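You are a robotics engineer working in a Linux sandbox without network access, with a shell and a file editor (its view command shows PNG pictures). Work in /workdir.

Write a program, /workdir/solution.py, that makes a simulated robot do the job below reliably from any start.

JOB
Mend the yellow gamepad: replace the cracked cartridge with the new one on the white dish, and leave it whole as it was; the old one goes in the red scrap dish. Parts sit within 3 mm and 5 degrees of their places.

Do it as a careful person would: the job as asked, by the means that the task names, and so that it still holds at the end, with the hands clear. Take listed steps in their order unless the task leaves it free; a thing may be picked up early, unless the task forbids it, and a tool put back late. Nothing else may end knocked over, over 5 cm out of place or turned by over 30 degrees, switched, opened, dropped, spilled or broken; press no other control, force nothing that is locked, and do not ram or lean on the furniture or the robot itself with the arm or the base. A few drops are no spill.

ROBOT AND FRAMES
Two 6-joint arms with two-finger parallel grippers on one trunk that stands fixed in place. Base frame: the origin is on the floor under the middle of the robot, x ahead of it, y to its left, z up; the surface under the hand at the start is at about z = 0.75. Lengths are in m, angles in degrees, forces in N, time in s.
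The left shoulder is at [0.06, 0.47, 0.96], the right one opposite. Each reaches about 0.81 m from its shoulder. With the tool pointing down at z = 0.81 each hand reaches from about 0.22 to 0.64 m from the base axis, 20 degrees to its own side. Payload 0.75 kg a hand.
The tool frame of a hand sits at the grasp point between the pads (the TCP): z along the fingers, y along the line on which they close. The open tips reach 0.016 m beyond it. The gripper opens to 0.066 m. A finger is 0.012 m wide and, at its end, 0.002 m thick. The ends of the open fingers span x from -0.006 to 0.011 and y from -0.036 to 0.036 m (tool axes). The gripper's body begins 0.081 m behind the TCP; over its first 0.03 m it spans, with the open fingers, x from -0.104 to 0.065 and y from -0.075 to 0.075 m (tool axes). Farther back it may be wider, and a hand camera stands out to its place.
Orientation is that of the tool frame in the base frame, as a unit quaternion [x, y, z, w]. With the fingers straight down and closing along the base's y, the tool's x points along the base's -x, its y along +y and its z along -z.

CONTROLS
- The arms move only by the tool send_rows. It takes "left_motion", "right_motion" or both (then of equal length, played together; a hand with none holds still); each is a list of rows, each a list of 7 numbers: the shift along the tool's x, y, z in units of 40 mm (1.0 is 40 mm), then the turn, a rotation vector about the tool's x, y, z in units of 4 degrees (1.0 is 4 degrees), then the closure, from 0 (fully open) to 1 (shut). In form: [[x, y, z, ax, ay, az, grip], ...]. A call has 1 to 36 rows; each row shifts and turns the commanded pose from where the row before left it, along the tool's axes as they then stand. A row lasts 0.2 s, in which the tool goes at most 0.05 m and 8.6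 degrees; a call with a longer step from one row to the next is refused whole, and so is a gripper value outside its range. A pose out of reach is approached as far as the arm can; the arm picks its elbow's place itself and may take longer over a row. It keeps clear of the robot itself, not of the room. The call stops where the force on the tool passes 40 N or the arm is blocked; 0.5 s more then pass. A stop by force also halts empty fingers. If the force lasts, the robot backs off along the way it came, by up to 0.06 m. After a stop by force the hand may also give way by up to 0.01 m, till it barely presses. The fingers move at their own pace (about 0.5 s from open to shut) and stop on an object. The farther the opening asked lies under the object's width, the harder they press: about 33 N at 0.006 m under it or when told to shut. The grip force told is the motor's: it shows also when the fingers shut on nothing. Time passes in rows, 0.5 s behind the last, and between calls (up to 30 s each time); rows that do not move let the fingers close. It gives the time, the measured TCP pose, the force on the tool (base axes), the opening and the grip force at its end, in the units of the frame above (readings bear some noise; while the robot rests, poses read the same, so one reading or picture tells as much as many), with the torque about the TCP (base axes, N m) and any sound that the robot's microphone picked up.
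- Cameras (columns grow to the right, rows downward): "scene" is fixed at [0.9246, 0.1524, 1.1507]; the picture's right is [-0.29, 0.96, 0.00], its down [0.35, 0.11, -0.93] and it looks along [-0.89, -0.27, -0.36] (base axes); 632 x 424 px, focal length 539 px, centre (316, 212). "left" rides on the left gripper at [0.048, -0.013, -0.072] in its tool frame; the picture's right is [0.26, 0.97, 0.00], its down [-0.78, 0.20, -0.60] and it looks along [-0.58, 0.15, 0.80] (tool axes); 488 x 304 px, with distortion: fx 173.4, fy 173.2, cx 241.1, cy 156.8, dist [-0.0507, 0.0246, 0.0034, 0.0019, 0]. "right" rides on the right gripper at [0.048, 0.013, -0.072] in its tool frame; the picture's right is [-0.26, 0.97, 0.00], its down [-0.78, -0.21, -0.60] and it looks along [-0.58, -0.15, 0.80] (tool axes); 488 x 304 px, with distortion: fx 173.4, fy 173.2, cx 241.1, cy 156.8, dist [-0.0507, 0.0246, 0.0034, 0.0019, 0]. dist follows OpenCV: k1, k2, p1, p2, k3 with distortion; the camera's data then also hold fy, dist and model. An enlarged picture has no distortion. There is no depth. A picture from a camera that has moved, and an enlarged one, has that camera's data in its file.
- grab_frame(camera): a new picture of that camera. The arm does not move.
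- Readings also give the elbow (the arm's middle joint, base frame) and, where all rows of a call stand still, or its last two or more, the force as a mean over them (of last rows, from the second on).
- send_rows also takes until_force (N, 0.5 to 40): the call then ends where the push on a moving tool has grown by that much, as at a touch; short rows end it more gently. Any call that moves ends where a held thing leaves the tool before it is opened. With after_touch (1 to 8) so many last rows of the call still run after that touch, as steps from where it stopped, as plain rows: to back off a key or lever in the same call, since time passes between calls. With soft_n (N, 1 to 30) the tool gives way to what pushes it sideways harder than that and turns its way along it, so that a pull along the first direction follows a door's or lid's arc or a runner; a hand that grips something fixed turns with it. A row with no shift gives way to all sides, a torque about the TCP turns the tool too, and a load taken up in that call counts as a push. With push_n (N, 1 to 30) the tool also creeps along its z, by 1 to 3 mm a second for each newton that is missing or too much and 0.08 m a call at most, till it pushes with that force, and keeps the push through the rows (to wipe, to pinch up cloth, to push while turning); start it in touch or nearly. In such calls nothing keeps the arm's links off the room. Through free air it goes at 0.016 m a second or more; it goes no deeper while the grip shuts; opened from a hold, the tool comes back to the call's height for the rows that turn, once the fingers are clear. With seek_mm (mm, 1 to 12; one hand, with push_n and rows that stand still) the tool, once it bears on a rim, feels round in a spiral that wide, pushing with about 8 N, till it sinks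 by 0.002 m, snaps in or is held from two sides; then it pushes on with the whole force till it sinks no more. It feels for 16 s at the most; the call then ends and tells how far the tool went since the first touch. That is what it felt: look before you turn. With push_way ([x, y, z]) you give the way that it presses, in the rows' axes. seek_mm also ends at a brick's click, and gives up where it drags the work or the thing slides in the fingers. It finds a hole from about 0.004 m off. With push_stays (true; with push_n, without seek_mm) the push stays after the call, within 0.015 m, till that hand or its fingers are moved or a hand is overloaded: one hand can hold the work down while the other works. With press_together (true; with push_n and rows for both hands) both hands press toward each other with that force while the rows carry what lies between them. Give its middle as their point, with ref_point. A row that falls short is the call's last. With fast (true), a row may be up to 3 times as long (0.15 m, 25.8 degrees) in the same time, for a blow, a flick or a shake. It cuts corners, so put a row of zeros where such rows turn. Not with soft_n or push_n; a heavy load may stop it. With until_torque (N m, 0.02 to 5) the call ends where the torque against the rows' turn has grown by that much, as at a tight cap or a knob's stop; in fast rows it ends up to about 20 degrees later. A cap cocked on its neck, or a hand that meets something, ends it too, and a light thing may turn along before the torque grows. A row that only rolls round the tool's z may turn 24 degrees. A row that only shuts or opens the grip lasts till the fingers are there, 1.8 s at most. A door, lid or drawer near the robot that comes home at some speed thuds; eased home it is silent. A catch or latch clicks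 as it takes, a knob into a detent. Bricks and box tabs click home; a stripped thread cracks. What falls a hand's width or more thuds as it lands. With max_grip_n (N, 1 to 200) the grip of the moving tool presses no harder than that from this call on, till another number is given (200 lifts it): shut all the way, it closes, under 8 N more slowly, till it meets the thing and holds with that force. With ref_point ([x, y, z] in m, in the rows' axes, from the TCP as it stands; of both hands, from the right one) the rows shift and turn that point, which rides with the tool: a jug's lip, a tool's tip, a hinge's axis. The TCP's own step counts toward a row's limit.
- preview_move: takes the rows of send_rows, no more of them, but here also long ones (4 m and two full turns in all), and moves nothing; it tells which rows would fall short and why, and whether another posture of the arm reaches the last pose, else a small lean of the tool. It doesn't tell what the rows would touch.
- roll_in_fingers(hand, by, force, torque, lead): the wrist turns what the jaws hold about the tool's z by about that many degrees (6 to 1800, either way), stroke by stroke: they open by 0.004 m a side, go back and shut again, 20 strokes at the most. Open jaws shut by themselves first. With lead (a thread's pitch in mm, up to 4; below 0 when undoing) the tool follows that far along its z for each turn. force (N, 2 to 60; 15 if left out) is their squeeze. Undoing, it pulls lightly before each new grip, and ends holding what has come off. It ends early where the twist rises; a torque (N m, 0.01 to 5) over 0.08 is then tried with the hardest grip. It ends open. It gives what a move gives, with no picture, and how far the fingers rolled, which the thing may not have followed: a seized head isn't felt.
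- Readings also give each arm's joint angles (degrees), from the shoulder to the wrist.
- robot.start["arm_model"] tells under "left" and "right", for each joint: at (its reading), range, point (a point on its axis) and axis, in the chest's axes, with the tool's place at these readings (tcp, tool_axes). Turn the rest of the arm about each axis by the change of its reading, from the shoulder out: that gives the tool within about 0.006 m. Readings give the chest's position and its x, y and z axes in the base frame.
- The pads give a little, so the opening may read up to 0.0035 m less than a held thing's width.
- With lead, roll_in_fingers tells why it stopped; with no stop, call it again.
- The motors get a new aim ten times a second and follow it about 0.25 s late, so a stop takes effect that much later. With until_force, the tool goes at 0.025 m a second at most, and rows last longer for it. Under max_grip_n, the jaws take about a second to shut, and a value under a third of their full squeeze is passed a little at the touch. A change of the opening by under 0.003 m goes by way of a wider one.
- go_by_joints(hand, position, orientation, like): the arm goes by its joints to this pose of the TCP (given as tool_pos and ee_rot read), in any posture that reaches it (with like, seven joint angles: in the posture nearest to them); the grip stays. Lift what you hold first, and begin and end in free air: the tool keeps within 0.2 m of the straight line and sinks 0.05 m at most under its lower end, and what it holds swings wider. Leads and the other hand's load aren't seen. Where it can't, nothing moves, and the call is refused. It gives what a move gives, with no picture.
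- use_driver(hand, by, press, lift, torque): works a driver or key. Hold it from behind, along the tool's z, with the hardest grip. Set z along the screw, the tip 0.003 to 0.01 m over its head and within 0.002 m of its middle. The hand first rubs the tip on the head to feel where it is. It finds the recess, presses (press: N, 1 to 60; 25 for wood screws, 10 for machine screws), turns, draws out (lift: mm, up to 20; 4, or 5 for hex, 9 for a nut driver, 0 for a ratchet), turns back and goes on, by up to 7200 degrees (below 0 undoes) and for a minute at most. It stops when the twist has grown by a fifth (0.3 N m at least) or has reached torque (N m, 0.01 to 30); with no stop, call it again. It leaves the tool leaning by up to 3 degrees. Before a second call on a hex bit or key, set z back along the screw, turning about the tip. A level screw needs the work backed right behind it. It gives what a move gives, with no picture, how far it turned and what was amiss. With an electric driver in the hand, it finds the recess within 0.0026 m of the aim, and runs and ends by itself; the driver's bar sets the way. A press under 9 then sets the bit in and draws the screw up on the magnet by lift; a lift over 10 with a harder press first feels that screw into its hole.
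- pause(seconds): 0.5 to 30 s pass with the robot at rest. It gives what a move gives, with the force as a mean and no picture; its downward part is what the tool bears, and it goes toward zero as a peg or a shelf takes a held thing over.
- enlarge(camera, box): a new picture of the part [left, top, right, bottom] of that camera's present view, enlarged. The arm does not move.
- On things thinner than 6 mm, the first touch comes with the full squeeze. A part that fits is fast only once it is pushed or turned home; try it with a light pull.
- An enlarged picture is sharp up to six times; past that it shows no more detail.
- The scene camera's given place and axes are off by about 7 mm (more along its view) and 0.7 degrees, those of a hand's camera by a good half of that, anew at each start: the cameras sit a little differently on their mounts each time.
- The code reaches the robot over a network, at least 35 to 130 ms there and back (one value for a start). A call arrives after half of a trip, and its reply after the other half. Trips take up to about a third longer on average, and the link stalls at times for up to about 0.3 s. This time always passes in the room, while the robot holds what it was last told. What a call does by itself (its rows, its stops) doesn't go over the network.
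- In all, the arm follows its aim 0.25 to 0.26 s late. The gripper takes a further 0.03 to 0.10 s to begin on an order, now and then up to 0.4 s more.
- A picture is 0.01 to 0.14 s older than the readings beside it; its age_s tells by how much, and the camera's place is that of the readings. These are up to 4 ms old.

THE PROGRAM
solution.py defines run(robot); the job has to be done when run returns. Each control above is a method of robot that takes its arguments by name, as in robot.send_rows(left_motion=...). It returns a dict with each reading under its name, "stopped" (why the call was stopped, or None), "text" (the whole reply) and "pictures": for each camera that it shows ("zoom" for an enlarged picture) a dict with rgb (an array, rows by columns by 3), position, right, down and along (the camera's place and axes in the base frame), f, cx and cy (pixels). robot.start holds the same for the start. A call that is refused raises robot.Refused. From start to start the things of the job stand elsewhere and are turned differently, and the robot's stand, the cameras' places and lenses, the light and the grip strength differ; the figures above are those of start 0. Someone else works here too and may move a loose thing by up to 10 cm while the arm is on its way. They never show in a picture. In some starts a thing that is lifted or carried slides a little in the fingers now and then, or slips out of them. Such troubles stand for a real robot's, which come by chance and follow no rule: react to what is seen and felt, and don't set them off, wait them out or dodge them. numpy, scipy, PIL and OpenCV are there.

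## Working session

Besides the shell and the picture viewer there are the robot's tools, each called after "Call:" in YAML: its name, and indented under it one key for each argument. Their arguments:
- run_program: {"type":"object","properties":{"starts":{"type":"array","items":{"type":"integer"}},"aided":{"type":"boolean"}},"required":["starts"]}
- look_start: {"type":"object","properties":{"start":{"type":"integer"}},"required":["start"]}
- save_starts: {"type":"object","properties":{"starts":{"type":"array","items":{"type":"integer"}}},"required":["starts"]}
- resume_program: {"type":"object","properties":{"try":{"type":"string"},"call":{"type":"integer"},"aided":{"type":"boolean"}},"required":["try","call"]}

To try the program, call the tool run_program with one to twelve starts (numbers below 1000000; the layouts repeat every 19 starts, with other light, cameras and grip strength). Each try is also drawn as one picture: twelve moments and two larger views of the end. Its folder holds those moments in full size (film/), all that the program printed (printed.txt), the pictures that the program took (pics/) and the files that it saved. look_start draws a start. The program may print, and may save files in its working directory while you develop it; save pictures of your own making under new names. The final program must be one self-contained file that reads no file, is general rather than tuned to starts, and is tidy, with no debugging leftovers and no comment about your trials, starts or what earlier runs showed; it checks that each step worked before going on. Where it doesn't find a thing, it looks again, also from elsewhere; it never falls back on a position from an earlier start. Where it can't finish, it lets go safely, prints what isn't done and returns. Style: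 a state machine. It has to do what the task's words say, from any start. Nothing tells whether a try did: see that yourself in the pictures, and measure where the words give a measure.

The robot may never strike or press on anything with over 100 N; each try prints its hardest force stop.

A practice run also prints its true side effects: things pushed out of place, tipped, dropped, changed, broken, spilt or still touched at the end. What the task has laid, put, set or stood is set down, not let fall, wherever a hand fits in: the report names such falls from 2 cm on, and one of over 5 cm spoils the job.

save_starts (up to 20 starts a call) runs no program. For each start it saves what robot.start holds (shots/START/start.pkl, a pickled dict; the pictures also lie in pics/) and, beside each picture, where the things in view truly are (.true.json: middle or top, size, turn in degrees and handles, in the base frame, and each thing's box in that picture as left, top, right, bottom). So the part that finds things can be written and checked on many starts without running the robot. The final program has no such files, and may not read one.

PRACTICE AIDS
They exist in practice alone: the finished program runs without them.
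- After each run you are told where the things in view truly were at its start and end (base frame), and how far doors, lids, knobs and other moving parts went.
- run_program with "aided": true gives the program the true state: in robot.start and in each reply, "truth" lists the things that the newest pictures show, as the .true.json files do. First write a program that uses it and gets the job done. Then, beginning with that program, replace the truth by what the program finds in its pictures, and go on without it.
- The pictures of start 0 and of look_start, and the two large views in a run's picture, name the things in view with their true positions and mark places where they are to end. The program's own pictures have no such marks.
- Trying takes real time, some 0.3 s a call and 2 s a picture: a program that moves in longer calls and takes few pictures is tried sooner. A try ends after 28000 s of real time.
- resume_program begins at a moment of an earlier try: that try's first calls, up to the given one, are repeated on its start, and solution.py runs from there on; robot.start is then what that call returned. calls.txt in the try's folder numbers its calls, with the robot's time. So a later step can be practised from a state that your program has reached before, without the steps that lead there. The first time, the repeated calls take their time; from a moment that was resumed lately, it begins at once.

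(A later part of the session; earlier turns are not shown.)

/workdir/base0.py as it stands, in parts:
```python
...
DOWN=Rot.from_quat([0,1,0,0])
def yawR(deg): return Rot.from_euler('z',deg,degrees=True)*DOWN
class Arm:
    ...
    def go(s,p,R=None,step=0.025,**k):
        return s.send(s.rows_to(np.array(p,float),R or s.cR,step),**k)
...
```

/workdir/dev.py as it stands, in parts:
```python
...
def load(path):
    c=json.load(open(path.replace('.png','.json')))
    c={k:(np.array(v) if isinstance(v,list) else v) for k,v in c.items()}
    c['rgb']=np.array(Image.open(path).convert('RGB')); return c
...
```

View /workdir/tmp/a.png

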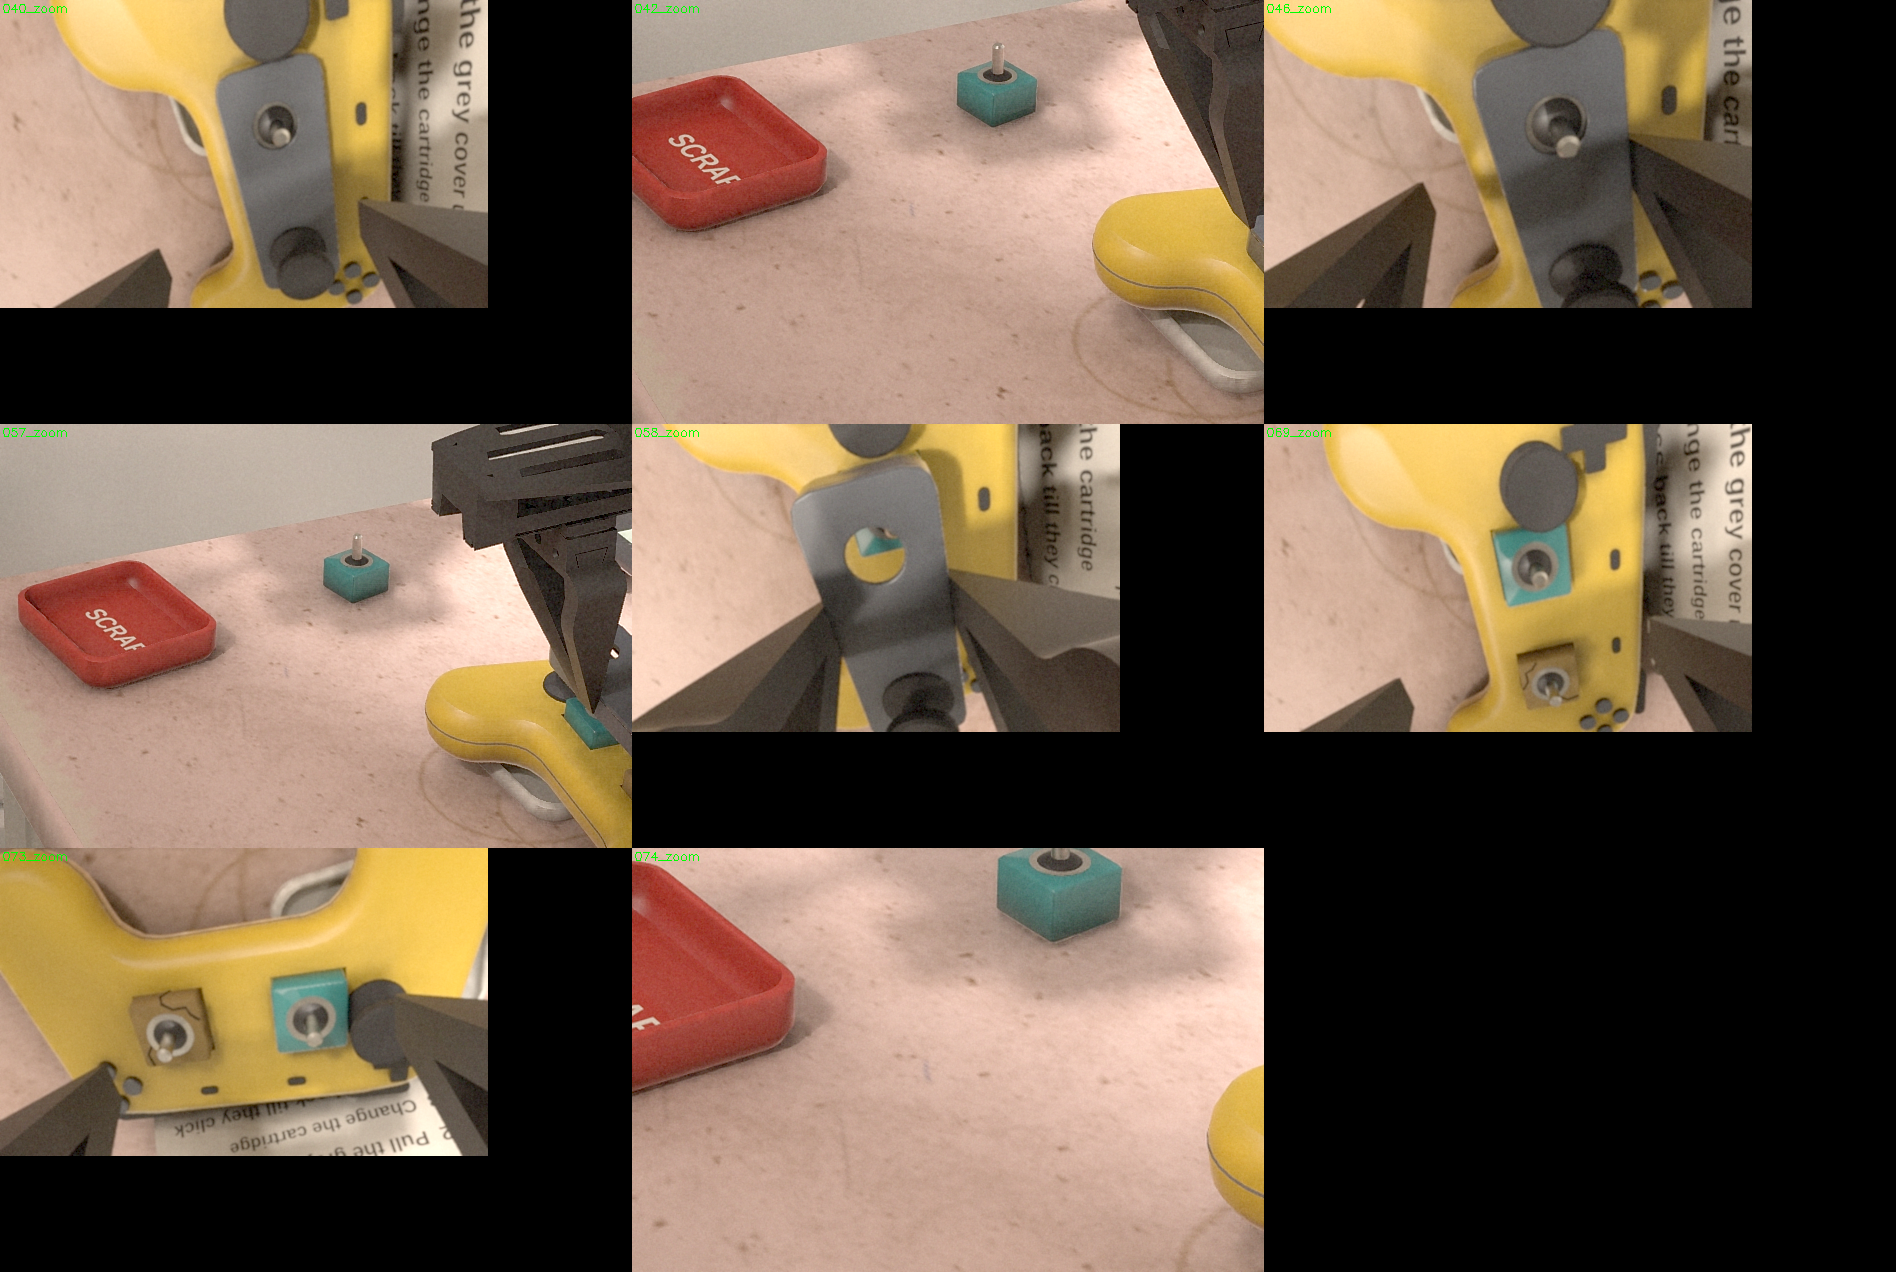

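```bash
cd /workdir; cat base0.py > solution.py; cat >> solution.py <<'EOF'
def run(robot):
    rng=np.random.default_rng(1)
    log=[]
    for h in ('right','left'):
        a=Arm(robot,h); a.cR=DOWN
        if h=='left': a.r=robot.pause(seconds=.5)
        sg=1 if h=='left' else -1
        def rec(tag,**k): log.append(dict(h=h,tag=tag,cp=a.cp.copy(),cq=a.cR.as_quat(),r={k:v for k,v in a.r.items() if k not in('pictures','truth')},**k))
        rec('start')
        for c,yaw in (([0.33,sg*0.2,0.88],0),([0.42,-sg*0.05,0.88],90*sg),([0.33,sg*0.1,0.88],-90*sg)):
            a.go(c,yawR(yaw)); rec('go')
            a.r=robot.pause(seconds=30); rec('pause')
            a.r=robot.pause(seconds=30); rec('pause')
            for i in range(14):
                a.go(np.array(c)+rng.uniform(-0.025,0.025,3),Rot.from_rotvec(rng.normal(0,0.05,3))*yawR(yaw),step=0.01); rec('rand')
            for i in range(3):
                a.r=robot.pause(seconds=2); rec('pause')
            p,R=np.array(c),yawR(yaw)
            a.r=robot.go_by_joints(hand=h,position=list(p),orientation=list(R.as_quat())); a.cp,a.cR=p,R; rec('gbj'); print(a.r['text'][-300:])
            a.r=robot.pause(seconds=30); rec('pause')
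            a.r=robot.pause(seconds=30); rec('pause')
        a.go([0.3,sg*0.35,1.0],DOWN)
    pickle.dump((robot.start['arm_model'],log),open('log.pkl','wb'))
EOF
```

```text
(no output)
```

Call:
run_program:
  starts: [3,8]

```text
start 3: the program crashed; ended at 245 s after 44 calls; force stops 0; side effects: none; picture: runs/008_start3/film.png
truly, at the start (base frame, m): yellow gamepad middle [0.328, -0.185, 0.765], turned -92.0 degrees; cartridge middle [0.44, -0.024, 0.764], turned -166.0 degrees; stick cover middle [0.333, -0.185, 0.781], turned -92.0 degrees; thumb grip middle [0.334, -0.163, 0.796], turned -92.0 degrees; thumb grip middle [0.333, -0.207, 0.796], turned -92.0 degrees; red scrap dish top [0.323, -0.026, 0.754], turned -81.0 degrees; red scrap dish middle [0.323, -0.026, 0.758], turned -81.0 degrees; white dish middle [0.448, -0.188, 0.754], turned -90.0 degrees; iron's power key middle [0.578, -0.334, 0.772], slid to -0.0 (shut 0.0, open 0.002); service card middle [0.519, -0.225, 0.79], turned -90.0 degrees; cordless soldering iron middle [0.578, -0.333, 0.762], turned -90.0 degrees; soldering tray middle [0.615, -0.34, 0.757], turned -90.0 degrees; kitchen scale middle [0.66, -0.08, 0.759], turned -90.0 degrees; green circuit board middle [0.642, -0.39, 0.756], turned -90.0 degrees
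truly, at the end (base frame, m): yellow gamepad middle [0.328, -0.185, 0.765], turned -92.0 degrees; cartridge middle [0.44, -0.024, 0.764], turned -166.0 degrees; stick cover middle [0.333, -0.185, 0.781], turned -92.0 degrees; thumb grip middle [0.334, -0.163, 0.796], turned -92.0 degrees; thumb grip middle [0.333, -0.207, 0.796], turned -92.0 degrees; red scrap dish top [0.323, -0.026, 0.754], turned -81.0 degrees; white dish middle [0.448, -0.188, 0.754], turned -90.0 degrees; red scrap dish middle [0.323, -0.026, 0.758], turned -81.0 degrees; service card middle [0.519, -0.225, 0.79], turned -90.0 degrees; cordless soldering iron middle [0.578, -0.333, 0.762], turned -90.0 degrees; iron's power key middle [0.578, -0.334, 0.772], slid to -0.0 (shut 0.0, open 0.002); kitchen scale middle [0.66, -0.08, 0.759], turned -90.0 degrees; soldering tray middle [0.615, -0.34, 0.757], turned -90.0 degrees; green circuit board middle [0.642, -0.39, 0.756], turned -90.0 degrees; solder reel middle [0.729, -0.278, 0.762], turned -130.0 degrees; blue circuit board middle [0.735, -0.36, 0.753], turned -90.0 degrees
truly, parts that move: iron's power key slides from 0 (shut) to 2 (open) mm: -0 at the start, -0 to -0 on the way, -0 at the end
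.6, 2.4, -0.9]
right_torque: [0.08, -0.13, 0.02]
right_finger_gap: 0.0659
right_grip_force: 0.0
right_joint angles: [45.2, 15.0, 0.0, 108.6, -0.3, 57.9, 45.2]
right_elbow: [0.1551, -0.3739, 1.2339]
chest position: [-0.0001, 0.0, 0.9601]
chest axes: [[1.0, 0.0, 0.0], [0.0, 1.0, 0.0], [0.0, 0.0, 1.0]]
Traceback (most recent call last):
  File "solution.py", line 78, in run
    a.r=robot.go_by_joints(hand=h,position=list(p),orientation=list(R.as_quat())); a.cp,a.cR=p,R; rec('gbj'); print(a.r['text'][-300:])
        ~~~~~~~~~~~~~~~~~~^^^^^^^^^^^^^^^^^^^^^^^^^^^^^^^^^^^^^^^^^^^^^^^^^^^^^^^
Refused: it found no way there; nothing moved

start 8: the program crashed; ended at 243 s after 44 calls; force stops 0; side effects: none; picture: runs/008_start8/film.png
truly, at the start (base frame, m): yellow gamepad middle [0.339, 0.157, 0.765], turned -80.0 degrees; cartridge middle [0.457, 0.145, 0.764], turned -161.0 degrees; stick cover middle [0.345, 0.158, 0.781], turned -80.0 degrees; thumb grip middle [0.341, 0.18, 0.796], turned -80.0 degrees; thumb grip middle [0.349, 0.137, 0.796], turned -80.0 degrees; red scrap dish top [0.308, 0.009, 0.754], turned -79.0 degrees; red scrap dish middle [0.308, 0.009, 0.758], turned -79.0 degrees; white dish middle [0.448, 0.012, 0.754], turned -90.0 degrees; service card middle [0.519, -0.025, 0.79], turned -90.0 degrees; kitchen scale tare button middle [0.574, 0.065, 0.769], slid to -0.0 (shut 0.0, open 0.002); cordless soldering iron middle [0.578, -0.133, 0.762], turned -90.0 degrees
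truly, at the end (base frame, m): yellow gamepad middle [0.339, 0.157, 0.765], turned -80.0 degrees; cartridge middle [0.457, 0.145, 0.764], turned -161.0 degrees; stick cover middle [0.345, 0.158, 0.781], turned -80.0 degrees; thumb grip middle [0.341, 0.18, 0.796], turned -80.0 degrees; thumb grip middle [0.349, 0.137, 0.796], turned -80.0 degrees; red scrap dish top [0.308, 0.009, 0.754], turned -79.0 degrees; white dish middle [0.448, 0.012, 0.754], turned -90.0 degrees; red scrap dish middle [0.308, 0.009, 0.758], turned -79.0 degrees; service card middle [0.519, -0.025, 0.79], turned -90.0 degrees; kitchen scale tare button middle [0.574, 0.065, 0.769], slid to -0.0 (shut 0.0, open 0.002); cordless soldering iron middle [0.578, -0.133, 0.762], turned -90.0 degrees; soldering tray middle [0.615, -0.14, 0.757], turned -90.0 degrees; kitchen scale middle [0.66, 0.12, 0.759], turned -90.0 degrees; blue circuit board middle [0.735, -0.16, 0.753], turned -90.0 degrees
truly, parts that move: kitchen scale tare button slides from 0 (shut) to 2 (open) mm: -0 at the start, -0 to -0 on the way, -0 at the end
: [3.2, 3.5, -2.0]
right_torque: [0.06, -0.1, 0.0]
right_finger_gap: 0.066
right_grip_force: 0.1
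right_joint angles: [45.2, 15.1, 0.0, 108.3, -0.4, 58.1, 45.3]
right_elbow: [0.156, -0.374, 1.2338]
chest position: [-0.0001, -0.0, 0.9598]
chest axes: [[1.0, 0.0, 0.0], [0.0, 1.0, 0.0], [0.0, 0.0, 1.0]]
Traceback (most recent call last):
  File "solution.py", line 78, in run
    a.r=robot.go_by_joints(hand=h,position=list(p),orientation=list(R.as_quat())); a.cp,a.cR=p,R; rec('gbj'); print(a.r['text'][-300:])
        ~~~~~~~~~~~~~~~~~~^^^^^^^^^^^^^^^^^^^^^^^^^^^^^^^^^^^^^^^^^^^^^^^^^^^^^^^
Refused: it found no way there; nothing moved
```

```bash
cd /workdir; ls runs; cat > kin.py <<'EOF'
import numpy as np
from scipy.spatial.transform import Rotation as Rot
J6=[0,1,3,4,5,6]
def fk(m,q):
    T=np.eye(4); pts=[];axs=[]
    for j in J6:
        p=np.array(m['point'][j]);a=np.array(m['axis'][j]);a=a/np.linalg.norm(a)
        pts.append(T[:3,:3]@p+T[:3,3]);axs.append(T[:3,:3]@a)
        R=Rot.from_rotvec(a*np.radians(q[j]-m['at'][j])).as_matrix()
        D=np.eye(4);D[:3,:3]=R;D[:3,3]=p-R@p
        T=T@D
    tcp=T[:3,:3]@np.array(m['tcp'])+T[:3,3]
    J=np.array([np.r_[np.cross(a,tcp-p),a] for p,a in zip(pts,axs)]).T
    return tcp+[0,0,0.96],J
EOF
cat > t2.py <<'EOF'
from dev import *
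from kin import *
import sys
m,log=pickle.load(open(glob.glob(sys.argv[1]+'*/log.pkl')[0],'rb'))
prev=None
for e in log:
    h=e['h'];r=e['r'];q=np.array(r[h+'_joint angles'])
    p,J=fk(m[h],q)
    err=np.r_[e['cp']-r[h+'_tool_pos'],(Rot.from_quat(e['cq'])*Rot.from_quat(r[h+'_ee_rot']).inv()).as_rotvec()]
    ej=np.degrees(np.linalg.solve(J,err))
    tau=J.T@np.r_[r[h+'_contact_force'],r[h+'_torque']]
    dq=(q-prev)[J6] if prev is not None else np.zeros(6); prev=q
    if h==sys.argv[2]: print(e['tag'][:4],'dq',' '.join('%5.1f'%x for x in dq),'| e',' '.join('%5.2f'%x for x in ej),'| tau',' '.join('%5.2f'%x for x in tau),'|',' '.join('%.1f'%x for x in (p-r[h+'_tool_pos'])*1000) if e['tag']!='rand' else '')
EOF
python3 t2.py runs/008 right
```

```text
002_start1
003_start3
004_start3
005_start3
006_start3
007_start3
008_start3
008_start8Traceback (most recent call last):
  File "/workdir/t2.py", line 4, in <module>
    m,log=pickle.load(open(glob.glob(sys.argv[1]+'*/log.pkl')[0],'rb'))
                           ~~~~~~~~~~~~~~~~~~~~~~~~~~~~~~~~~~^^^
IndexError: list index out of range
```

```bash
cd /workdir; cat base0.py > solution.py; cat >> solution.py <<'EOF'
def run(robot):
    rng=np.random.default_rng(1)
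    log=[]
    A={h:Arm(robot,h) for h in ('right','left')}
    for h,a in A.items():
        a.cR=DOWN
        log.append(dict(h=h,tag='start',cp=a.cp.copy(),cq=a.cR.as_quat(),r={k:v for k,v in a.r.items() if k not in('pictures','truth')}))
    A['left'].go([0.3,0.4,1.0],DOWN)
    for h,a in A.items():
        sg=1 if h=='left' else -1
        def rec(tag,**k): log.append(dict(h=h,tag=tag,cp=a.cp.copy(),cq=a.cR.as_quat(),r={k:v for k,v in a.r.items() if k not in('pictures','truth')},**k))
        for c,yaw in (([0.33,sg*0.2,0.88],0),([0.42,-sg*0.05,0.88],90*sg)):
            a.go(c,yawR(yaw)); rec('go')
            a.r=robot.pause(seconds=25); rec('pause')
            for i in range(12):
                a.go(np.array(c)+rng.uniform(-0.025,0.025,3),Rot.from_rotvec(rng.normal(0,0.05,3))*yawR(yaw),step=0.01); rec('rand')
            for i in range(2):
                a.r=robot.pause(seconds=2); rec('pause')
            p,R=np.array(c),yawR(yaw)
            try:
                a.r=robot.go_by_joints(hand=h,position=list(p),orientation=list(R.as_quat())); a.cp,a.cR=p,R; rec('gbj')
                a.r=robot.pause(seconds=25); rec('pause')
            except robot.Refused as e: print(e)
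        a.go([0.3,sg*0.4,1.0],DOWN)
    pickle.dump((robot.start['arm_model'],log),open('log.pkl','wb'))
EOF
```

```text
(no output)
```

Call:
run_program:
  starts: [3,8]

```text
start 3: the program ran to its end; ended at 273 s after 73 calls; force stops 0; side effects: none; picture: runs/009_start3/film.png
truly, at the start (base frame, m): yellow gamepad middle [0.328, -0.185, 0.765], turned -92.0 degrees; cartridge middle [0.44, -0.024, 0.764], turned -166.0 degrees; stick cover middle [0.333, -0.185, 0.781], turned -92.0 degrees; thumb grip middle [0.334, -0.163, 0.796], turned -92.0 degrees; thumb grip middle [0.333, -0.207, 0.796], turned -92.0 degrees; red scrap dish top [0.323, -0.026, 0.754], turned -81.0 degrees; red scrap dish middle [0.323, -0.026, 0.758], turned -81.0 degrees; white dish middle [0.448, -0.188, 0.754], turned -90.0 degrees; iron's power key middle [0.578, -0.334, 0.772], slid to -0.0 (shut 0.0, open 0.002); service card middle [0.519, -0.225, 0.79], turned -90.0 degrees; cordless soldering iron middle [0.578, -0.333, 0.762], turned -90.0 degrees; soldering tray middle [0.615, -0.34, 0.757], turned -90.0 degrees; kitchen scale middle [0.66, -0.08, 0.759], turned -90.0 degrees; green circuit board middle [0.642, -0.39, 0.756], turned -90.0 degrees
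truly, at the end (base frame, m): yellow gamepad middle [0.328, -0.185, 0.765], turned -92.0 degrees; cartridge middle [0.44, -0.024, 0.764], turned -166.0 degrees; stick cover middle [0.333, -0.185, 0.781], turned -92.0 degrees; thumb grip middle [0.334, -0.163, 0.796], turned -92.0 degrees; thumb grip middle [0.333, -0.207, 0.796], turned -92.0 degrees; red scrap dish top [0.323, -0.026, 0.754], turned -81.0 degrees; iron's power key middle [0.578, -0.334, 0.772], slid to -0.0 (shut 0.0, open 0.002); cordless soldering iron middle [0.578, -0.333, 0.762], turned -90.0 degrees; service card middle [0.519, -0.225, 0.79], turned -90.0 degrees; soldering tray middle [0.615, -0.34, 0.757], turned -90.0 degrees; green circuit board middle [0.642, -0.39, 0.756], turned -90.0 degrees; white dish middle [0.448, -0.188, 0.754], turned -90.0 degrees; thumb stick middle [0.576, -0.77, 0.782], turned to -0.0 degrees (shut 0.0, open 20.0); opened gamepad middle [0.616, -0.766, 0.766], turned -90.0 degrees; blue circuit board middle [0.735, -0.36, 0.753], turned -90.0 degrees; worn battery pack middle [0.568, -0.794, 0.753], turned -34.0 degrees
truly, parts that move: iron's power key slides from 0 (shut) to 2 (open) mm: -0 at the start, -0 to -0 on the way, -0 at the end; thumb stick turns from 0 (shut) to 20 (open) degrees: -0 at the start, -0 to -0 on the way, -0 at the end
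it found no way there; nothing moved
it found no way there; nothing moved

start 8: the program ran to its end; ended at 264 s after 73 calls; force stops 0; side effects: none; picture: runs/009_start8/film.png
truly, at the start (base frame, m): yellow gamepad middle [0.339, 0.157, 0.765], turned -80.0 degrees; cartridge middle [0.457, 0.145, 0.764], turned -161.0 degrees; stick cover middle [0.345, 0.158, 0.781], turned -80.0 degrees; thumb grip middle [0.341, 0.18, 0.796], turned -80.0 degrees; thumb grip middle [0.349, 0.137, 0.796], turned -80.0 degrees; red scrap dish top [0.308, 0.009, 0.754], turned -79.0 degrees; red scrap dish middle [0.308, 0.009, 0.758], turned -79.0 degrees; white dish middle [0.448, 0.012, 0.754], turned -90.0 degrees; service card middle [0.519, -0.025, 0.79], turned -90.0 degrees; kitchen scale tare button middle [0.574, 0.065, 0.769], slid to -0.0 (shut 0.0, open 0.002); cordless soldering iron middle [0.578, -0.133, 0.762], turned -90.0 degrees
truly, at the end (base frame, m): yellow gamepad middle [0.339, 0.157, 0.765], turned -80.0 degrees; cartridge middle [0.457, 0.145, 0.764], turned -161.0 degrees; stick cover middle [0.345, 0.158, 0.781], turned -80.0 degrees; thumb grip middle [0.341, 0.18, 0.796], turned -80.0 degrees; thumb grip middle [0.349, 0.137, 0.796], turned -80.0 degrees; red scrap dish top [0.308, 0.009, 0.754], turned -79.0 degrees; worn battery pack middle [0.568, -0.595, 0.753], turned -34.0 degrees; opened gamepad middle [0.616, -0.567, 0.766], turned -90.0 degrees; thumb stick middle [0.636, -0.539, 0.783], turned to -0.0 degrees (shut 0.0, open 20.0); key board middle [0.656, -0.591, 0.772], turned -90.0 degrees; shoulder bumper middle [0.704, -0.535, 0.755], turned -90.0 degrees; pair of tweezers middle [0.582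, -0.749, 0.755], turned -134.0 degrees; shoulder trigger middle [0.724, -0.522, 0.758], turned -90.0 degrees; sheet of paper middle [0.705, -0.6, 0.75], its own corners [[0.6, -0.452, 0.75], [0.6, -0.749, 0.75], [0.81, -0.749, 0.75], [0.81, -0.452, 0.75]], 100% lying open; tweezer leg middle [0.578, -0.761, 0.755], turned to -0.0 degrees (shut 0.0, open 4.0); inner frame middle [0.643, -0.743, 0.757], turned -123.0 degrees
truly, parts that move: kitchen scale tare button slides from 0 (shut) to 2 (open) mm: -0 at the start, -0 to -0 on the way, -0 at the end; thumb stick turns from 0 (shut) to 20 (open) degrees: -0 at the start, -0 to -0 on the way, -0 at the end; tweezer leg turns from 0 (shut) to 4 (open) degrees: -0 at the start, -0 to -0 on the way, -0 at the end
it found no way there; nothing moved
it found no way there; nothing moved
```

```bash
cd /workdir; python3 t2.py runs/009_start3 right; python3 t2.py runs/009_start8 left
```

```text
star dq   0.0   0.0   0.0   0.0   0.0   0.0 | e -0.10 -0.49  0.52  0.16 -0.79 -0.00 | tau -0.10  0.35  0.35 -0.08  0.02 -0.02 | 0.1 0.1 0.1
go dq -12.0 -25.6  59.0  -0.1 -33.2 -12.1 | e  0.35  0.19 -0.24  0.03 -1.25  0.68 | tau -0.12  0.35  1.45 -0.15  0.93 -0.05 | -0.2 0.2 0.2
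paus dq   0.0   0.4  -0.4   0.0  -0.3   0.1 | e  0.25 -0.09  0.08  0.02 -0.80  0.59 | tau  0.06 -0.00  0.43 -0.06  0.35 -0.04 | 0.1 -0.4 -0.2
rand dq   2.7   6.6  -6.0  -0.8   3.5   2.0 | e  0.16  0.20 -0.57  0.00 -0.18  0.15 | tau  0.23  0.05  1.32  0.13  0.75  0.00 | 
rand dq  -4.7  -4.6   3.8   1.1  -2.9  -5.9 | e -0.21 -1.30  0.43  0.50 -0.94 -0.09 | tau  0.17  0.29 -1.48 -0.00 -1.00 -0.03 | 
rand dq   3.7   0.0   2.6   1.1  -3.5   5.6 | e  0.35 -1.08  0.32  0.16 -0.87  0.65 | tau  0.23 -0.14 -1.84  0.04 -1.05 -0.04 | 
rand dq  -2.0  -3.5   0.4   0.5   7.2  -5.8 | e -0.18 -1.09  0.25  0.28 -0.43 -0.10 | tau -0.41  0.23 -1.25 -0.19 -1.08 -0.02 | 
rand dq  -0.3   5.8  -7.6  -2.3  -0.2   3.1 | e -0.04 -0.01 -0.31 -0.07 -0.99  0.29 | tau -0.06  0.09  1.27 -0.02  0.86 -0.00 | 
rand dq   0.5  -7.4   9.6   6.7  -5.6  -3.9 | e  0.22 -1.40  0.78  0.34 -1.14 -0.16 | tau -0.06  0.08 -1.55  0.01 -0.93 -0.02 | 
rand dq   1.0   3.3   1.1  -9.0  -6.1   9.6 | e  0.27  0.45  0.10 -0.24 -0.64  0.45 | tau -0.01 -0.38 -0.22  0.02  0.13 -0.02 | 
rand dq   2.1   0.1  -4.0   2.7   7.1  -0.2 | e  0.30 -0.04 -0.62  0.25 -0.29  0.36 | tau -0.20  0.34  1.21 -0.12  0.51 -0.01 | 
rand dq  -3.2   2.9  -7.7  -0.2   8.0  -3.2 | e -0.12  0.07 -0.28  0.07 -0.46  0.13 | tau -0.12  0.52  1.70  0.03  0.83  0.04 | 
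rand dq   5.9  -5.3   8.2  -3.1  -7.2   7.1 | e  0.20 -1.26  0.50 -0.02 -0.92  0.43 | tau  0.01  0.24 -1.48 -0.09 -0.95 -0.03 | 
rand dq  -1.1   0.3  -0.2   1.6   3.4  -1.7 | e  0.07  0.30 -0.46  0.02 -0.02  0.37 | tau  0.04  0.23  1.28  0.01  0.65 -0.01 | 
rand dq  -5.0   3.1  -7.0   4.7   3.4  -7.5 | e  0.01  0.17 -0.51  0.28 -0.28  0.29 | tau  0.72  0.54  1.68  0.25  0.80 -0.00 | 
paus dq   0.0   0.1  -0.1   0.0   0.1   0.0 | e  0.01  0.12 -0.38  0.29 -0.37  0.28 | tau  0.14  0.37  1.38 -0.01  0.66  0.02 | 0.3 -0.1 -0.3
paus dq   0.0   0.0  -0.1   0.0   0.0  -0.1 | e -0.03  0.05 -0.27  0.28 -0.40  0.24 | tau  0.11  0.38  1.45 -0.03  0.74 -0.01 | 0.6 -0.2 0.1
gbj dq   0.5   0.0   6.9  -3.0  -7.7   1.4 | e  0.12 -1.61  0.17  0.00 -0.34 -0.11 | tau -0.20  0.32 -1.31 -0.05 -0.90 -0.01 | 0.6 -0.2 0.6
paus dq   0.1  -0.4   0.4  -0.1  -0.3   0.0 | e  0.07 -1.21 -0.10  0.10 -0.23  0.02 | tau -0.08  0.53 -0.02  0.01 -0.22 -0.00 | 0.3 -0.1 0.0
go dq   9.2  51.0 -91.4   0.1  40.3  85.6 | e  1.25 67.85 -137.97  0.15 68.76 14.92 | tau -0.29  0.52  0.88 -0.13  1.06 -0.03 | -0.1 0.1 -0.2
paus dq   0.1   0.7  -1.5   0.1   0.6   0.0 | e  1.13 89.17 -180.85  0.15 90.52 14.96 | tau  0.36 -0.21  0.10  0.07  0.36 -0.01 | -0.2 0.1 -0.6
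rand dq   0.1  -6.0  19.3   1.0 -14.3   4.2 | e  1.37 15.32 -35.20 -0.15 16.86 15.38 | tau -0.16 -0.61 -2.51 -0.09 -2.66 -0.03 | 
rand dq   0.1   6.5 -17.7  -3.1   8.3  -0.1 | e  1.13 73.71 -149.72 -1.78 75.48 11.36 | tau -0.36 -0.49  0.35 -0.07  1.01 -0.01 | 
rand dq   2.2  -5.6  14.7   3.2  -3.0  -2.5 | e  0.71 23.10 -50.61  0.37 24.93 14.39 | tau  0.42  0.34 -0.77  0.10 -1.24  0.02 | 
rand dq  -2.1  -1.7   4.8   0.9  -1.3   4.8 | e  1.02 15.97 -36.49  0.46 17.53 15.54 | tau  0.44 -0.54 -2.39  0.15 -2.50 -0.02 | 
rand dq  -0.8  -0.8  -7.0  -1.8   2.4  -9.0 | e  1.12 22.08 -46.57 -0.94 22.57 14.44 | tau  0.37  1.27  1.56  0.17  1.19  0.02 | 
rand dq   1.5   9.2 -16.0  -0.5   5.3   8.1 | e  0.95 175.72 -355.40 -1.30 178.83 13.59 | tau  0.60  0.45  0.40  0.21  0.32 -0.01 | 
rand dq  -0.8 -13.4  32.0   0.7 -15.1  -7.8 | e  1.30 11.09 -26.55 -0.37 13.01 15.06 | tau -0.35 -0.50 -2.57 -0.13 -2.39 -0.05 | 
rand dq   0.8  -3.1   2.6  -0.8  -1.7   1.7 | e  1.75 10.66 -25.38 -1.00 12.08 15.30 | tau -0.09 -0.59 -2.58 -0.00 -2.25 -0.00 | 
rand dq  -1.6  14.6 -31.1   3.6  18.8   1.1 | e -1.14 117.09 -235.99  4.62 120.04 22.16 | tau -0.09  0.45  0.87 -0.10  1.09 -0.02 | 
rand dq   2.9 -19.8  42.0  -7.8 -24.9  -0.5 | e  0.00 15.67 -34.63  3.00 20.65 13.26 | tau -0.10  0.02 -2.18 -0.10 -1.95  0.01 | 
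rand dq   0.2  10.2 -26.6  -0.7  15.8   3.2 | e -1.04 38.90 -77.76  2.76 41.95 10.97 | tau -0.02  0.85  1.94  0.08  1.90 -0.00 | 
rand dq  -3.6 -12.2  28.4   5.6 -18.4  -6.2 | e  0.33 13.37 -29.72  2.08 16.85 15.44 | tau  0.20 -0.37 -2.55  0.01 -2.04 -0.00 | 
paus dq   0.0  -0.1   0.1   0.1  -0.1  -0.1 | e  0.37 13.49 -29.86  1.94 16.97 15.55 | tau -0.13 -0.12 -1.72 -0.09 -1.40  0.02 | -0.2 0.1 0.0
paus dq   0.0  -0.1   0.1   0.1  -0.1   0.0 | e  0.39 13.53 -29.78  1.78 16.85 15.65 | tau  0.18 -0.41 -2.15  0.02 -1.64 -0.00 | -0.1 0.2 -0.2
star dq -56.0 -55.6  80.4   0.1 -24.5 -55.9 | e  0.01 -0.53  0.55 -0.01 -0.83  0.00 | tau -0.06 -0.17 -0.15 -0.06 -0.03  0.00 | 0.2 -0.1 0.2
go dq  -8.1 -30.6  47.2  -0.2 -11.6 -82.6 | e  0.10  0.19 -0.35 -0.18 -1.14  0.19 | tau -0.05  0.24  1.46 -0.00  0.96 -0.01 | 0.5 0.0 0.2
paus dq   0.1   0.3  -0.5   0.0  -0.1   0.0 | e  0.02 -0.04  0.07 -0.09 -0.92  0.18 | tau -0.04 -0.11  0.23  0.05  0.20  0.04 | 0.2 -0.3 0.1
rand dq   0.0   2.5  -6.3  -0.3   5.3  -3.2 | e -0.22 -0.13 -0.19 -0.21 -0.61 -0.01 | tau -0.30  0.34  1.77 -0.10  0.97  0.02 | 
rand dq   1.1  -3.7   5.3   1.1  -5.1   8.4 | e  0.05 -1.44  0.99  0.15 -1.20  0.27 | tau  0.12 -0.14 -1.91  0.03 -1.14 -0.02 | 
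rand dq  -3.1   2.6  -6.2   1.0   7.5  -8.7 | e -0.08  0.06 -0.11  0.11 -0.88  0.10 | tau -0.27  0.24  1.25 -0.24  0.66 -0.04 | 
rand dq   1.8   0.0   1.5   1.0   1.9   2.9 | e  0.37 -0.85  0.30  0.10 -0.29  0.24 | tau -0.11  0.10 -1.11 -0.09 -0.90 -0.03 | 
rand dq   0.2  -1.0   7.8  -3.1 -11.1   1.4 | e  0.19 -1.41  0.80 -0.14 -1.17  0.31 | tau -0.01 -0.03 -1.85  0.05 -1.13  0.04 | 
rand dq  -4.3  -1.1   2.9   4.2  -3.0  -3.7 | e -0.31 -1.29  0.62  0.74 -0.76 -0.52 | tau  0.19 -0.29 -1.80  0.11 -0.93 -0.02 | 
rand dq   6.6  11.0 -18.2  -8.1  14.9   3.6 | e -0.03  0.10 -0.55  0.02 -0.23  0.13 | tau  0.04  0.31  1.48  0.14  0.80  0.03 | 
rand dq  -3.6  -7.9  12.3   2.4 -11.9   2.1 | e -0.31 -1.11  0.44  0.19 -0.89  0.01 | tau -0.01  0.08 -1.77 -0.08 -1.12 -0.01 | 
rand dq  -0.8  -0.4   3.3   8.3  -3.0  -8.3 | e -0.04 -1.17  0.79  0.37 -1.12 -0.16 | tau -0.01  0.03 -1.64  0.01 -1.09 -0.04 | 
rand dq   2.9  -0.3  -6.7 -13.0  10.3  10.3 | e  0.33 -1.12 -0.17 -0.50 -0.44  0.55 | tau -0.40  0.99  0.63 -0.08 -0.11 -0.01 | 
rand dq   1.6   4.6  -0.5  -0.1  -5.1   0.5 | e  0.21 -0.09  0.24 -0.08 -0.99  0.14 | tau  0.11 -0.15  0.61  0.08  0.55 -0.04 | 
rand dq  -3.4  -3.8   7.7   7.2  -7.0  -9.9 | e -0.28 -1.22  0.59  0.47 -0.68 -0.48 | tau  0.21  0.05 -1.78  0.03 -1.06 -0.02 | 
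paus dq   0.0  -0.1   0.1   0.1   0.0   0.0 | e -0.30 -1.15  0.49  0.47 -0.64 -0.62 | tau  0.06  0.43 -1.11  0.02 -0.78 -0.01 | 0.4 -0.1 0.2
paus dq   0.0  -0.1   0.1   0.0  -0.1   0.0 | e -0.29 -1.10  0.45  0.47 -0.66 -0.61 | tau -0.11  0.41 -0.86 -0.13 -0.68 -0.06 | 0.4 -0.2 0.3
gbj dq   0.7  -0.9  -1.9  -0.5   4.8   4.1 | e  0.26 -1.55 -0.94 -0.16  0.55  0.59 | tau -0.23  1.13  0.53 -0.01 -0.26  0.04 | 0.1 -0.1 -0.1
paus dq   0.2  -0.4  -0.7  -0.3   0.7   0.4 | e  0.04 -1.13 -0.27  0.11 -0.14  0.21 | tau -0.12  0.23 -0.18 -0.04 -0.27  0.01 | 0.2 0.1 -0.0
go dq   9.3  51.4 -93.2   0.1  41.0  86.0 | e  1.15 92.08 -185.88  0.09 93.09 14.81 | tau -0.28 -0.24  0.38 -0.12  0.88 -0.03 | -0.2 -0.1 -0.0
paus dq   0.1   0.4  -0.4   0.1   0.2   0.0 | e  1.07 100.63 -203.68  0.00 102.00 15.07 | tau  0.35 -0.15 -0.03  0.08  0.09  0.00 | -0.1 -0.5 0.5
rand dq  -0.1 -13.9  33.4  -0.7 -18.4   1.9 | e  1.53  8.98 -21.81  0.00 10.39 15.20 | tau -0.05 -0.61 -2.59  0.05 -2.29  0.04 | 
rand dq   2.5   5.3 -11.7  -0.7   2.2   2.3 | e  1.16 19.27 -39.52 -0.84 19.21 14.17 | tau -0.11  1.41  2.48  0.06  2.14  0.03 | 
rand dq  -3.3  -2.4  -0.7  -0.2   7.9 -11.0 | e  1.38 14.00 -32.49  0.15 15.94 14.56 | tau  0.17  1.33  0.47  0.08 -0.31 -0.05 | 
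rand dq   0.8  11.6 -22.9  -0.6   9.5   1.7 | e  1.76 335.90 -673.18 -3.18 336.62  4.62 | tau  0.03 -0.95 -0.30  0.01  0.31 -0.04 | 
rand dq  -1.9 -15.7  31.7   9.3 -13.0  -0.6 | e  2.41 21.12 -39.99  0.39 14.22 19.39 | tau -0.40 -0.88 -2.59 -0.05 -2.26  0.03 | 
rand dq   2.4   5.4 -14.5  -7.6   6.3   4.3 | e  1.98 40.25 -75.46 -0.90 34.24 16.85 | tau  0.19  1.36  2.22  0.12  1.99  0.01 | 
rand dq   1.7 -10.1  23.9   0.2 -15.3   2.1 | e  2.37 20.00 -37.24 -0.96 15.04 17.70 | tau -0.12 -0.73 -2.46 -0.11 -1.94 -0.02 | 
rand dq   0.3   1.1 -10.1  -3.5   7.6  -2.2 | e  2.36 27.70 -49.29 -1.53 22.07 15.60 | tau -0.21  1.85  2.64  0.06  1.77  0.04 | 
rand dq  -4.3   9.8 -12.3   5.9   7.4  -4.3 | e  1.86 34.75 -65.06  0.13 28.66 18.02 | tau  0.12  1.40  2.30 -0.07  2.03  0.01 | 
rand dq   2.9 -12.0  20.8  -9.3  -5.7   3.7 | e  3.02 20.10 -36.95  0.62 16.98 16.10 | tau  0.00  0.04 -1.96 -0.08 -1.94  0.00 | 
rand dq  -1.5   0.0  -2.0   7.5   0.4  -1.0 | e  2.59 21.34 -37.53  0.89 14.67 17.48 | tau -0.41  0.71  1.55 -0.24  1.21 -0.02 | 
rand dq  -2.5  10.0 -20.0  -0.3   7.8  -3.0 | e  2.29 33.76 -63.05 -0.40 28.25 17.10 | tau  0.08  1.38  2.14  0.04  1.89  0.01 | 
paus dq   0.0   0.0   0.0   0.0  -0.1   0.0 | e  2.28 33.86 -63.26 -0.30 28.46 17.10 | tau -0.17 -0.12  0.35 -0.05  0.58  0.00 | 0.1 0.3 0.1
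paus dq   0.0   0.0   0.0   0.0   0.0   0.0 | e  2.30 33.88 -63.33 -0.30 28.52 17.11 | tau -0.22 -0.46  0.12 -0.07  0.49 -0.00 | 0.0 0.2 0.3
```

```bash
mkdir -p /workdir/src; cd /workdir; cat > src/a_geom.py <<'EOF'
import cv2
import numpy as np
from scipy import ndimage

MM = 0.001
UP = np.array([0.0, 0.0, 1.0])


# ---------------------------------------------------------------- geometry

def unit(v):
    v = np.asarray(v, float)
    return v / np.maximum(np.linalg.norm(v, axis=-1, keepdims=True), 1e-12)


def rotation(vector):
    return cv2.Rodrigues(np.asarray(vector, float))[0]


def turn_of(matrix):
    """Rotation vector of a rotation matrix, exact also for tiny angles."""
    m = matrix[:3, :3]
    v = np.array([m[2, 1] - m[1, 2], m[0, 2] - m[2, 0], m[1, 0] - m[0, 1]]) / 2
    sine, cosine = np.linalg.norm(v), (np.trace(m) - 1) / 2
    if sine < 1e-4:
        return v if cosine > 0 else cv2.Rodrigues(np.ascontiguousarray(m))[0].ravel()
    return v * np.arctan2(sine, cosine) / sine


def pose(position=(0, 0, 0), matrix=None):
    t = np.eye(4)
    t[:3, 3] = position
    if matrix is not None:
        t[:3, :3] = matrix
    return t


def flat_pose(x, y, z, yaw):
    return pose((x, y, z), rotation([0, 0, yaw]))


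def inverse(t):
    return pose(-t[:3, :3].T @ t[:3, 3], t[:3, :3].T)


def apply(t, points):
    return np.asarray(points, float) @ t[:3, :3].T + t[:3, 3]


def shifted(t, shift):
    return pose(t[:3, 3] + shift, t[:3, :3])


def gap_between(a, b):
    """Shift and turn (base axes) that take pose a to pose b."""
    return np.r_[b[:3, 3] - a[:3, 3], turn_of(b[:3, :3] @ a[:3, :3].T)]


def stepped(t, step):
    return pose(t[:3, 3] + step[:3], rotation(step[3:]) @ t[:3, :3])


def yaw_of(t):
    return np.arctan2(t[1, 0], t[0, 0])


def tilt_of(t):
    return np.degrees(np.arccos(np.clip(t[2, 2], -1, 1)))


def wrapped(angle, period=2 * np.pi):
    return (angle + period / 2) % period - period / 2


def from_quaternion(q):
    q = unit(q) * (1 if q[3] >= 0 else -1)
    return rotation(unit(q[:3]) * 2 * np.arctan2(np.linalg.norm(q[:3]), q[3]))


def to_quaternion(t):
    v = turn_of(t)
    angle = np.linalg.norm(v)
    return [*(unit(v) * np.sin(angle / 2)), np.cos(angle / 2)]


def tool_axes(heading, lean):
    """Tool pointing down, its x toward the heading, the wrist leaning away from the heading."""
    return rotation([0, 0, heading]) @ rotation([0, -lean, 0]) @ np.diag([1.0, -1.0, -1.0])
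EOF
cat > src/b_arm.py <<'EOF'


# ---------------------------------------------------------------- arms

class Trouble(Exception):
    """A step did not work out."""


class Chain:
    """Kinematics of one arm, in the base frame; angles in radians."""

    JOINTS = [0, 1, 3, 4, 5, 6]

    def __init__(self, model, chest):
        self.zero = np.radians(model["at"])[self.JOINTS]
        self.limits = np.radians(model["range"])[self.JOINTS]
        self.points = np.array(model["point"])[self.JOINTS] + chest
        self.axes = unit(np.array(model["axis"])[self.JOINTS])
        u, _, vt = np.linalg.svd(np.array(model["tool_axes"]).T)
        self.tool = pose(np.array(model["tcp"]) + chest, u @ vt)
        self.shoulder = self.points[1]
        self.hand_length = np.linalg.norm(self.points[4] - self.tool[:3, 3])

    def forward(self, q):
        """The tool's pose and the Jacobian."""
        t, points, axes = np.eye(4), [], []
        for point, axis, angle in zip(self.points, self.axes, q - self.zero):
            points.append(apply(t, point))
            axes.append(t[:3, :3] @ axis)
            r = rotation(axis * angle)
            t = t @ pose(point - r @ point, r)
        t = t @ self.tool
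        return t, np.c_[np.cross(axes, t[:3, 3] - np.array(points)), axes].T

    def solve(self, goal, q):
        """Joint angles for a pose, found from a posture near it, or None."""
        q = np.array(q)
        for _ in range(30):
            t, jacobian = self.forward(q)
            error = gap_between(t, goal)
            if np.abs(error).max() < 1e-5:
                return q
            step = np.linalg.solve(jacobian.T @ jacobian + 1e-6 * np.eye(6), jacobian.T @ error)
            q += step * min(1.0, 0.4 / np.abs(step).max())
        return None

    def stretch(self, goal):
        """Distance from the shoulder to the wrist."""
        return np.linalg.norm(goal[:3, 3] - self.hand_length * goal[:3, 2] - self.shoulder)


class Arm:
    """Moves one arm in straight lines, leading each joint by its sag and its friction."""

    def __init__(self, robot, side, heard):
        self.robot, self.side, self.heard = robot, side, heard
        self.chain = Chain(robot.start["arm_model"][side], np.array(robot.start["chest position"]))
        self.sag = np.radians([0, -1.2, -0.1, 0, -0.2, 0])
        self.friction = np.radians([0.25, 0.7, 0.55, 0.25, 0.35, 0.3])
        self.closure = 0.0
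        self.take(robot.start)
        self.command = self.chain.forward(self.q + self.sag)[0]

    def take(self, reply):
        """Notes the readings of a reply."""
        side = self.side
        self.pose = pose(reply[side + "_tool_pos"], from_quaternion(np.array(reply[side + "_ee_rot"])))
        self.gap = reply[side + "_finger_gap"]
        self.force = np.array(reply[side + "_contact_force"])
        told = np.radians(reply[side + "_joint angles"])[Chain.JOINTS]
        t, jacobian = self.chain.forward(told)
        rows = np.r_[jacobian / np.repeat([0.04 * MM, 8e-4], 3)[:, None], np.eye(6) / 5e-4]
        errors = np.r_[gap_between(t, self.pose) / np.repeat([0.04 * MM, 8e-4], 3), np.zeros(6)]
        self.q = told + np.linalg.lstsq(rows, errors, rcond=None)[0]
        self.pose = self.chain.forward(self.q)[0]
        self.stopped = reply["stopped"]
        self.heard += [line[7:] for line in reply["text"].split("\n") if line.startswith("heard: ")]

    def send(self, commands, **options):
        """Plays commanded poses, one a row."""
        rows = []
        for goal in commands:
            step = inverse(self.command) @ goal
            rows.append([*(step[:3, 3] / 0.04), *(np.degrees(turn_of(step)) / 4), self.closure])
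            self.command = goal
        for first in range(0, len(rows), 36):
            motion = {self.side + "_motion": np.array(rows[first:first + 36]).tolist()}
            self.take(self.robot.send_rows(**motion, **options))
            if self.stopped:
                self.command = self.chain.forward(self.q + self.sag)[0]
                return

    def align(self):
        """Makes the commanded pose known exactly; for free air."""
        goal = self.chain.forward(self.q + self.sag)[0]
        self.take(self.robot.go_by_joints(hand=self.side, position=goal[:3, 3].tolist(),
                                          orientation=[float(v) for v in to_quaternion(goal)]))
        self.command = goal

    def line(self, goal, speed):
        """Joint angles along the straight line to a pose, one set a row."""
        way = gap_between(self.pose, goal)
        count = int(max(1, np.ceil(np.linalg.norm(way[:3]) / (0.2 * speed)), np.ceil(np.linalg.norm(way[3:]) / 0.1)))
        path = [self.q]
        for k in range(1, count + 1):
            q = self.chain.solve(stepped(self.pose, way * k / count), path[-1])
            if q is None:
                raise Trouble("a pose is out of the %s arm's reach" % self.side)
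            path.append(q)
        return np.array(path)

    def move(self, goal, speed=0.12, free=True):
        """Goes straight to a pose; in free air it learns sag and friction from where it comes to rest."""
        path = self.line(goal, speed)
        sense = np.clip(np.diff(path, axis=0) / np.radians(0.02), -1, 1)
        aims = [path[0] + sense[0] * self.friction, *(path[1:] + sense * self.friction)]
        aims += [aims[-1], path[-1]]
        self.send([self.chain.forward(q + self.sag)[0] for q in aims])
        if free and not self.stopped:
            self.learn(path, sense[-1])

    def learn(self, path, sense):
        short = path[-1] - self.q
        self.log = (np.degrees(path[-1] - path[0]), sense, np.degrees(short))
EOF
cat src/a_geom.py src/b_arm.py > solution.py; cat >> solution.py <<'EOF'
import pickle
np.set_printoptions(precision=2,suppress=True,linewidth=200)
def run(robot):
    rng=np.random.default_rng(1)
    heard=[]
    A={h:Arm(robot,h,heard) for h in ('right','left')}
    for a in A.values(): a.align()
    A['left'].move(pose([0.3,0.35,1.0],tool_axes(np.pi,0)))
    a=A['right']
    log=[]
    for c in ([0.33,-0.2,0.86],[0.42,-0.0,0.86]):
        T0=pose(c,tool_axes(np.pi/2,np.radians(20)))
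        a.move(T0)
        print('q',np.degrees(a.q))
        for i in range(24):
            s=0.015 if i<8 else 0.003 if i<16 else 0.001
            T=stepped(a.pose,np.r_[rng.uniform(-s,s,3),rng.normal(0,s,3)])
            a.move(T,0.05)
            print(a.log[0],a.log[2],gap_between(a.pose,T)[:3]*1000)
            log.append(a.log)
        p=a.pose; a.take(robot.pause(seconds=3)); print('drift',gap_between(p,a.pose)*1000)
    pickle.dump(log,open('log.pkl','wb'))
EOF
```

```text
(no output)
```

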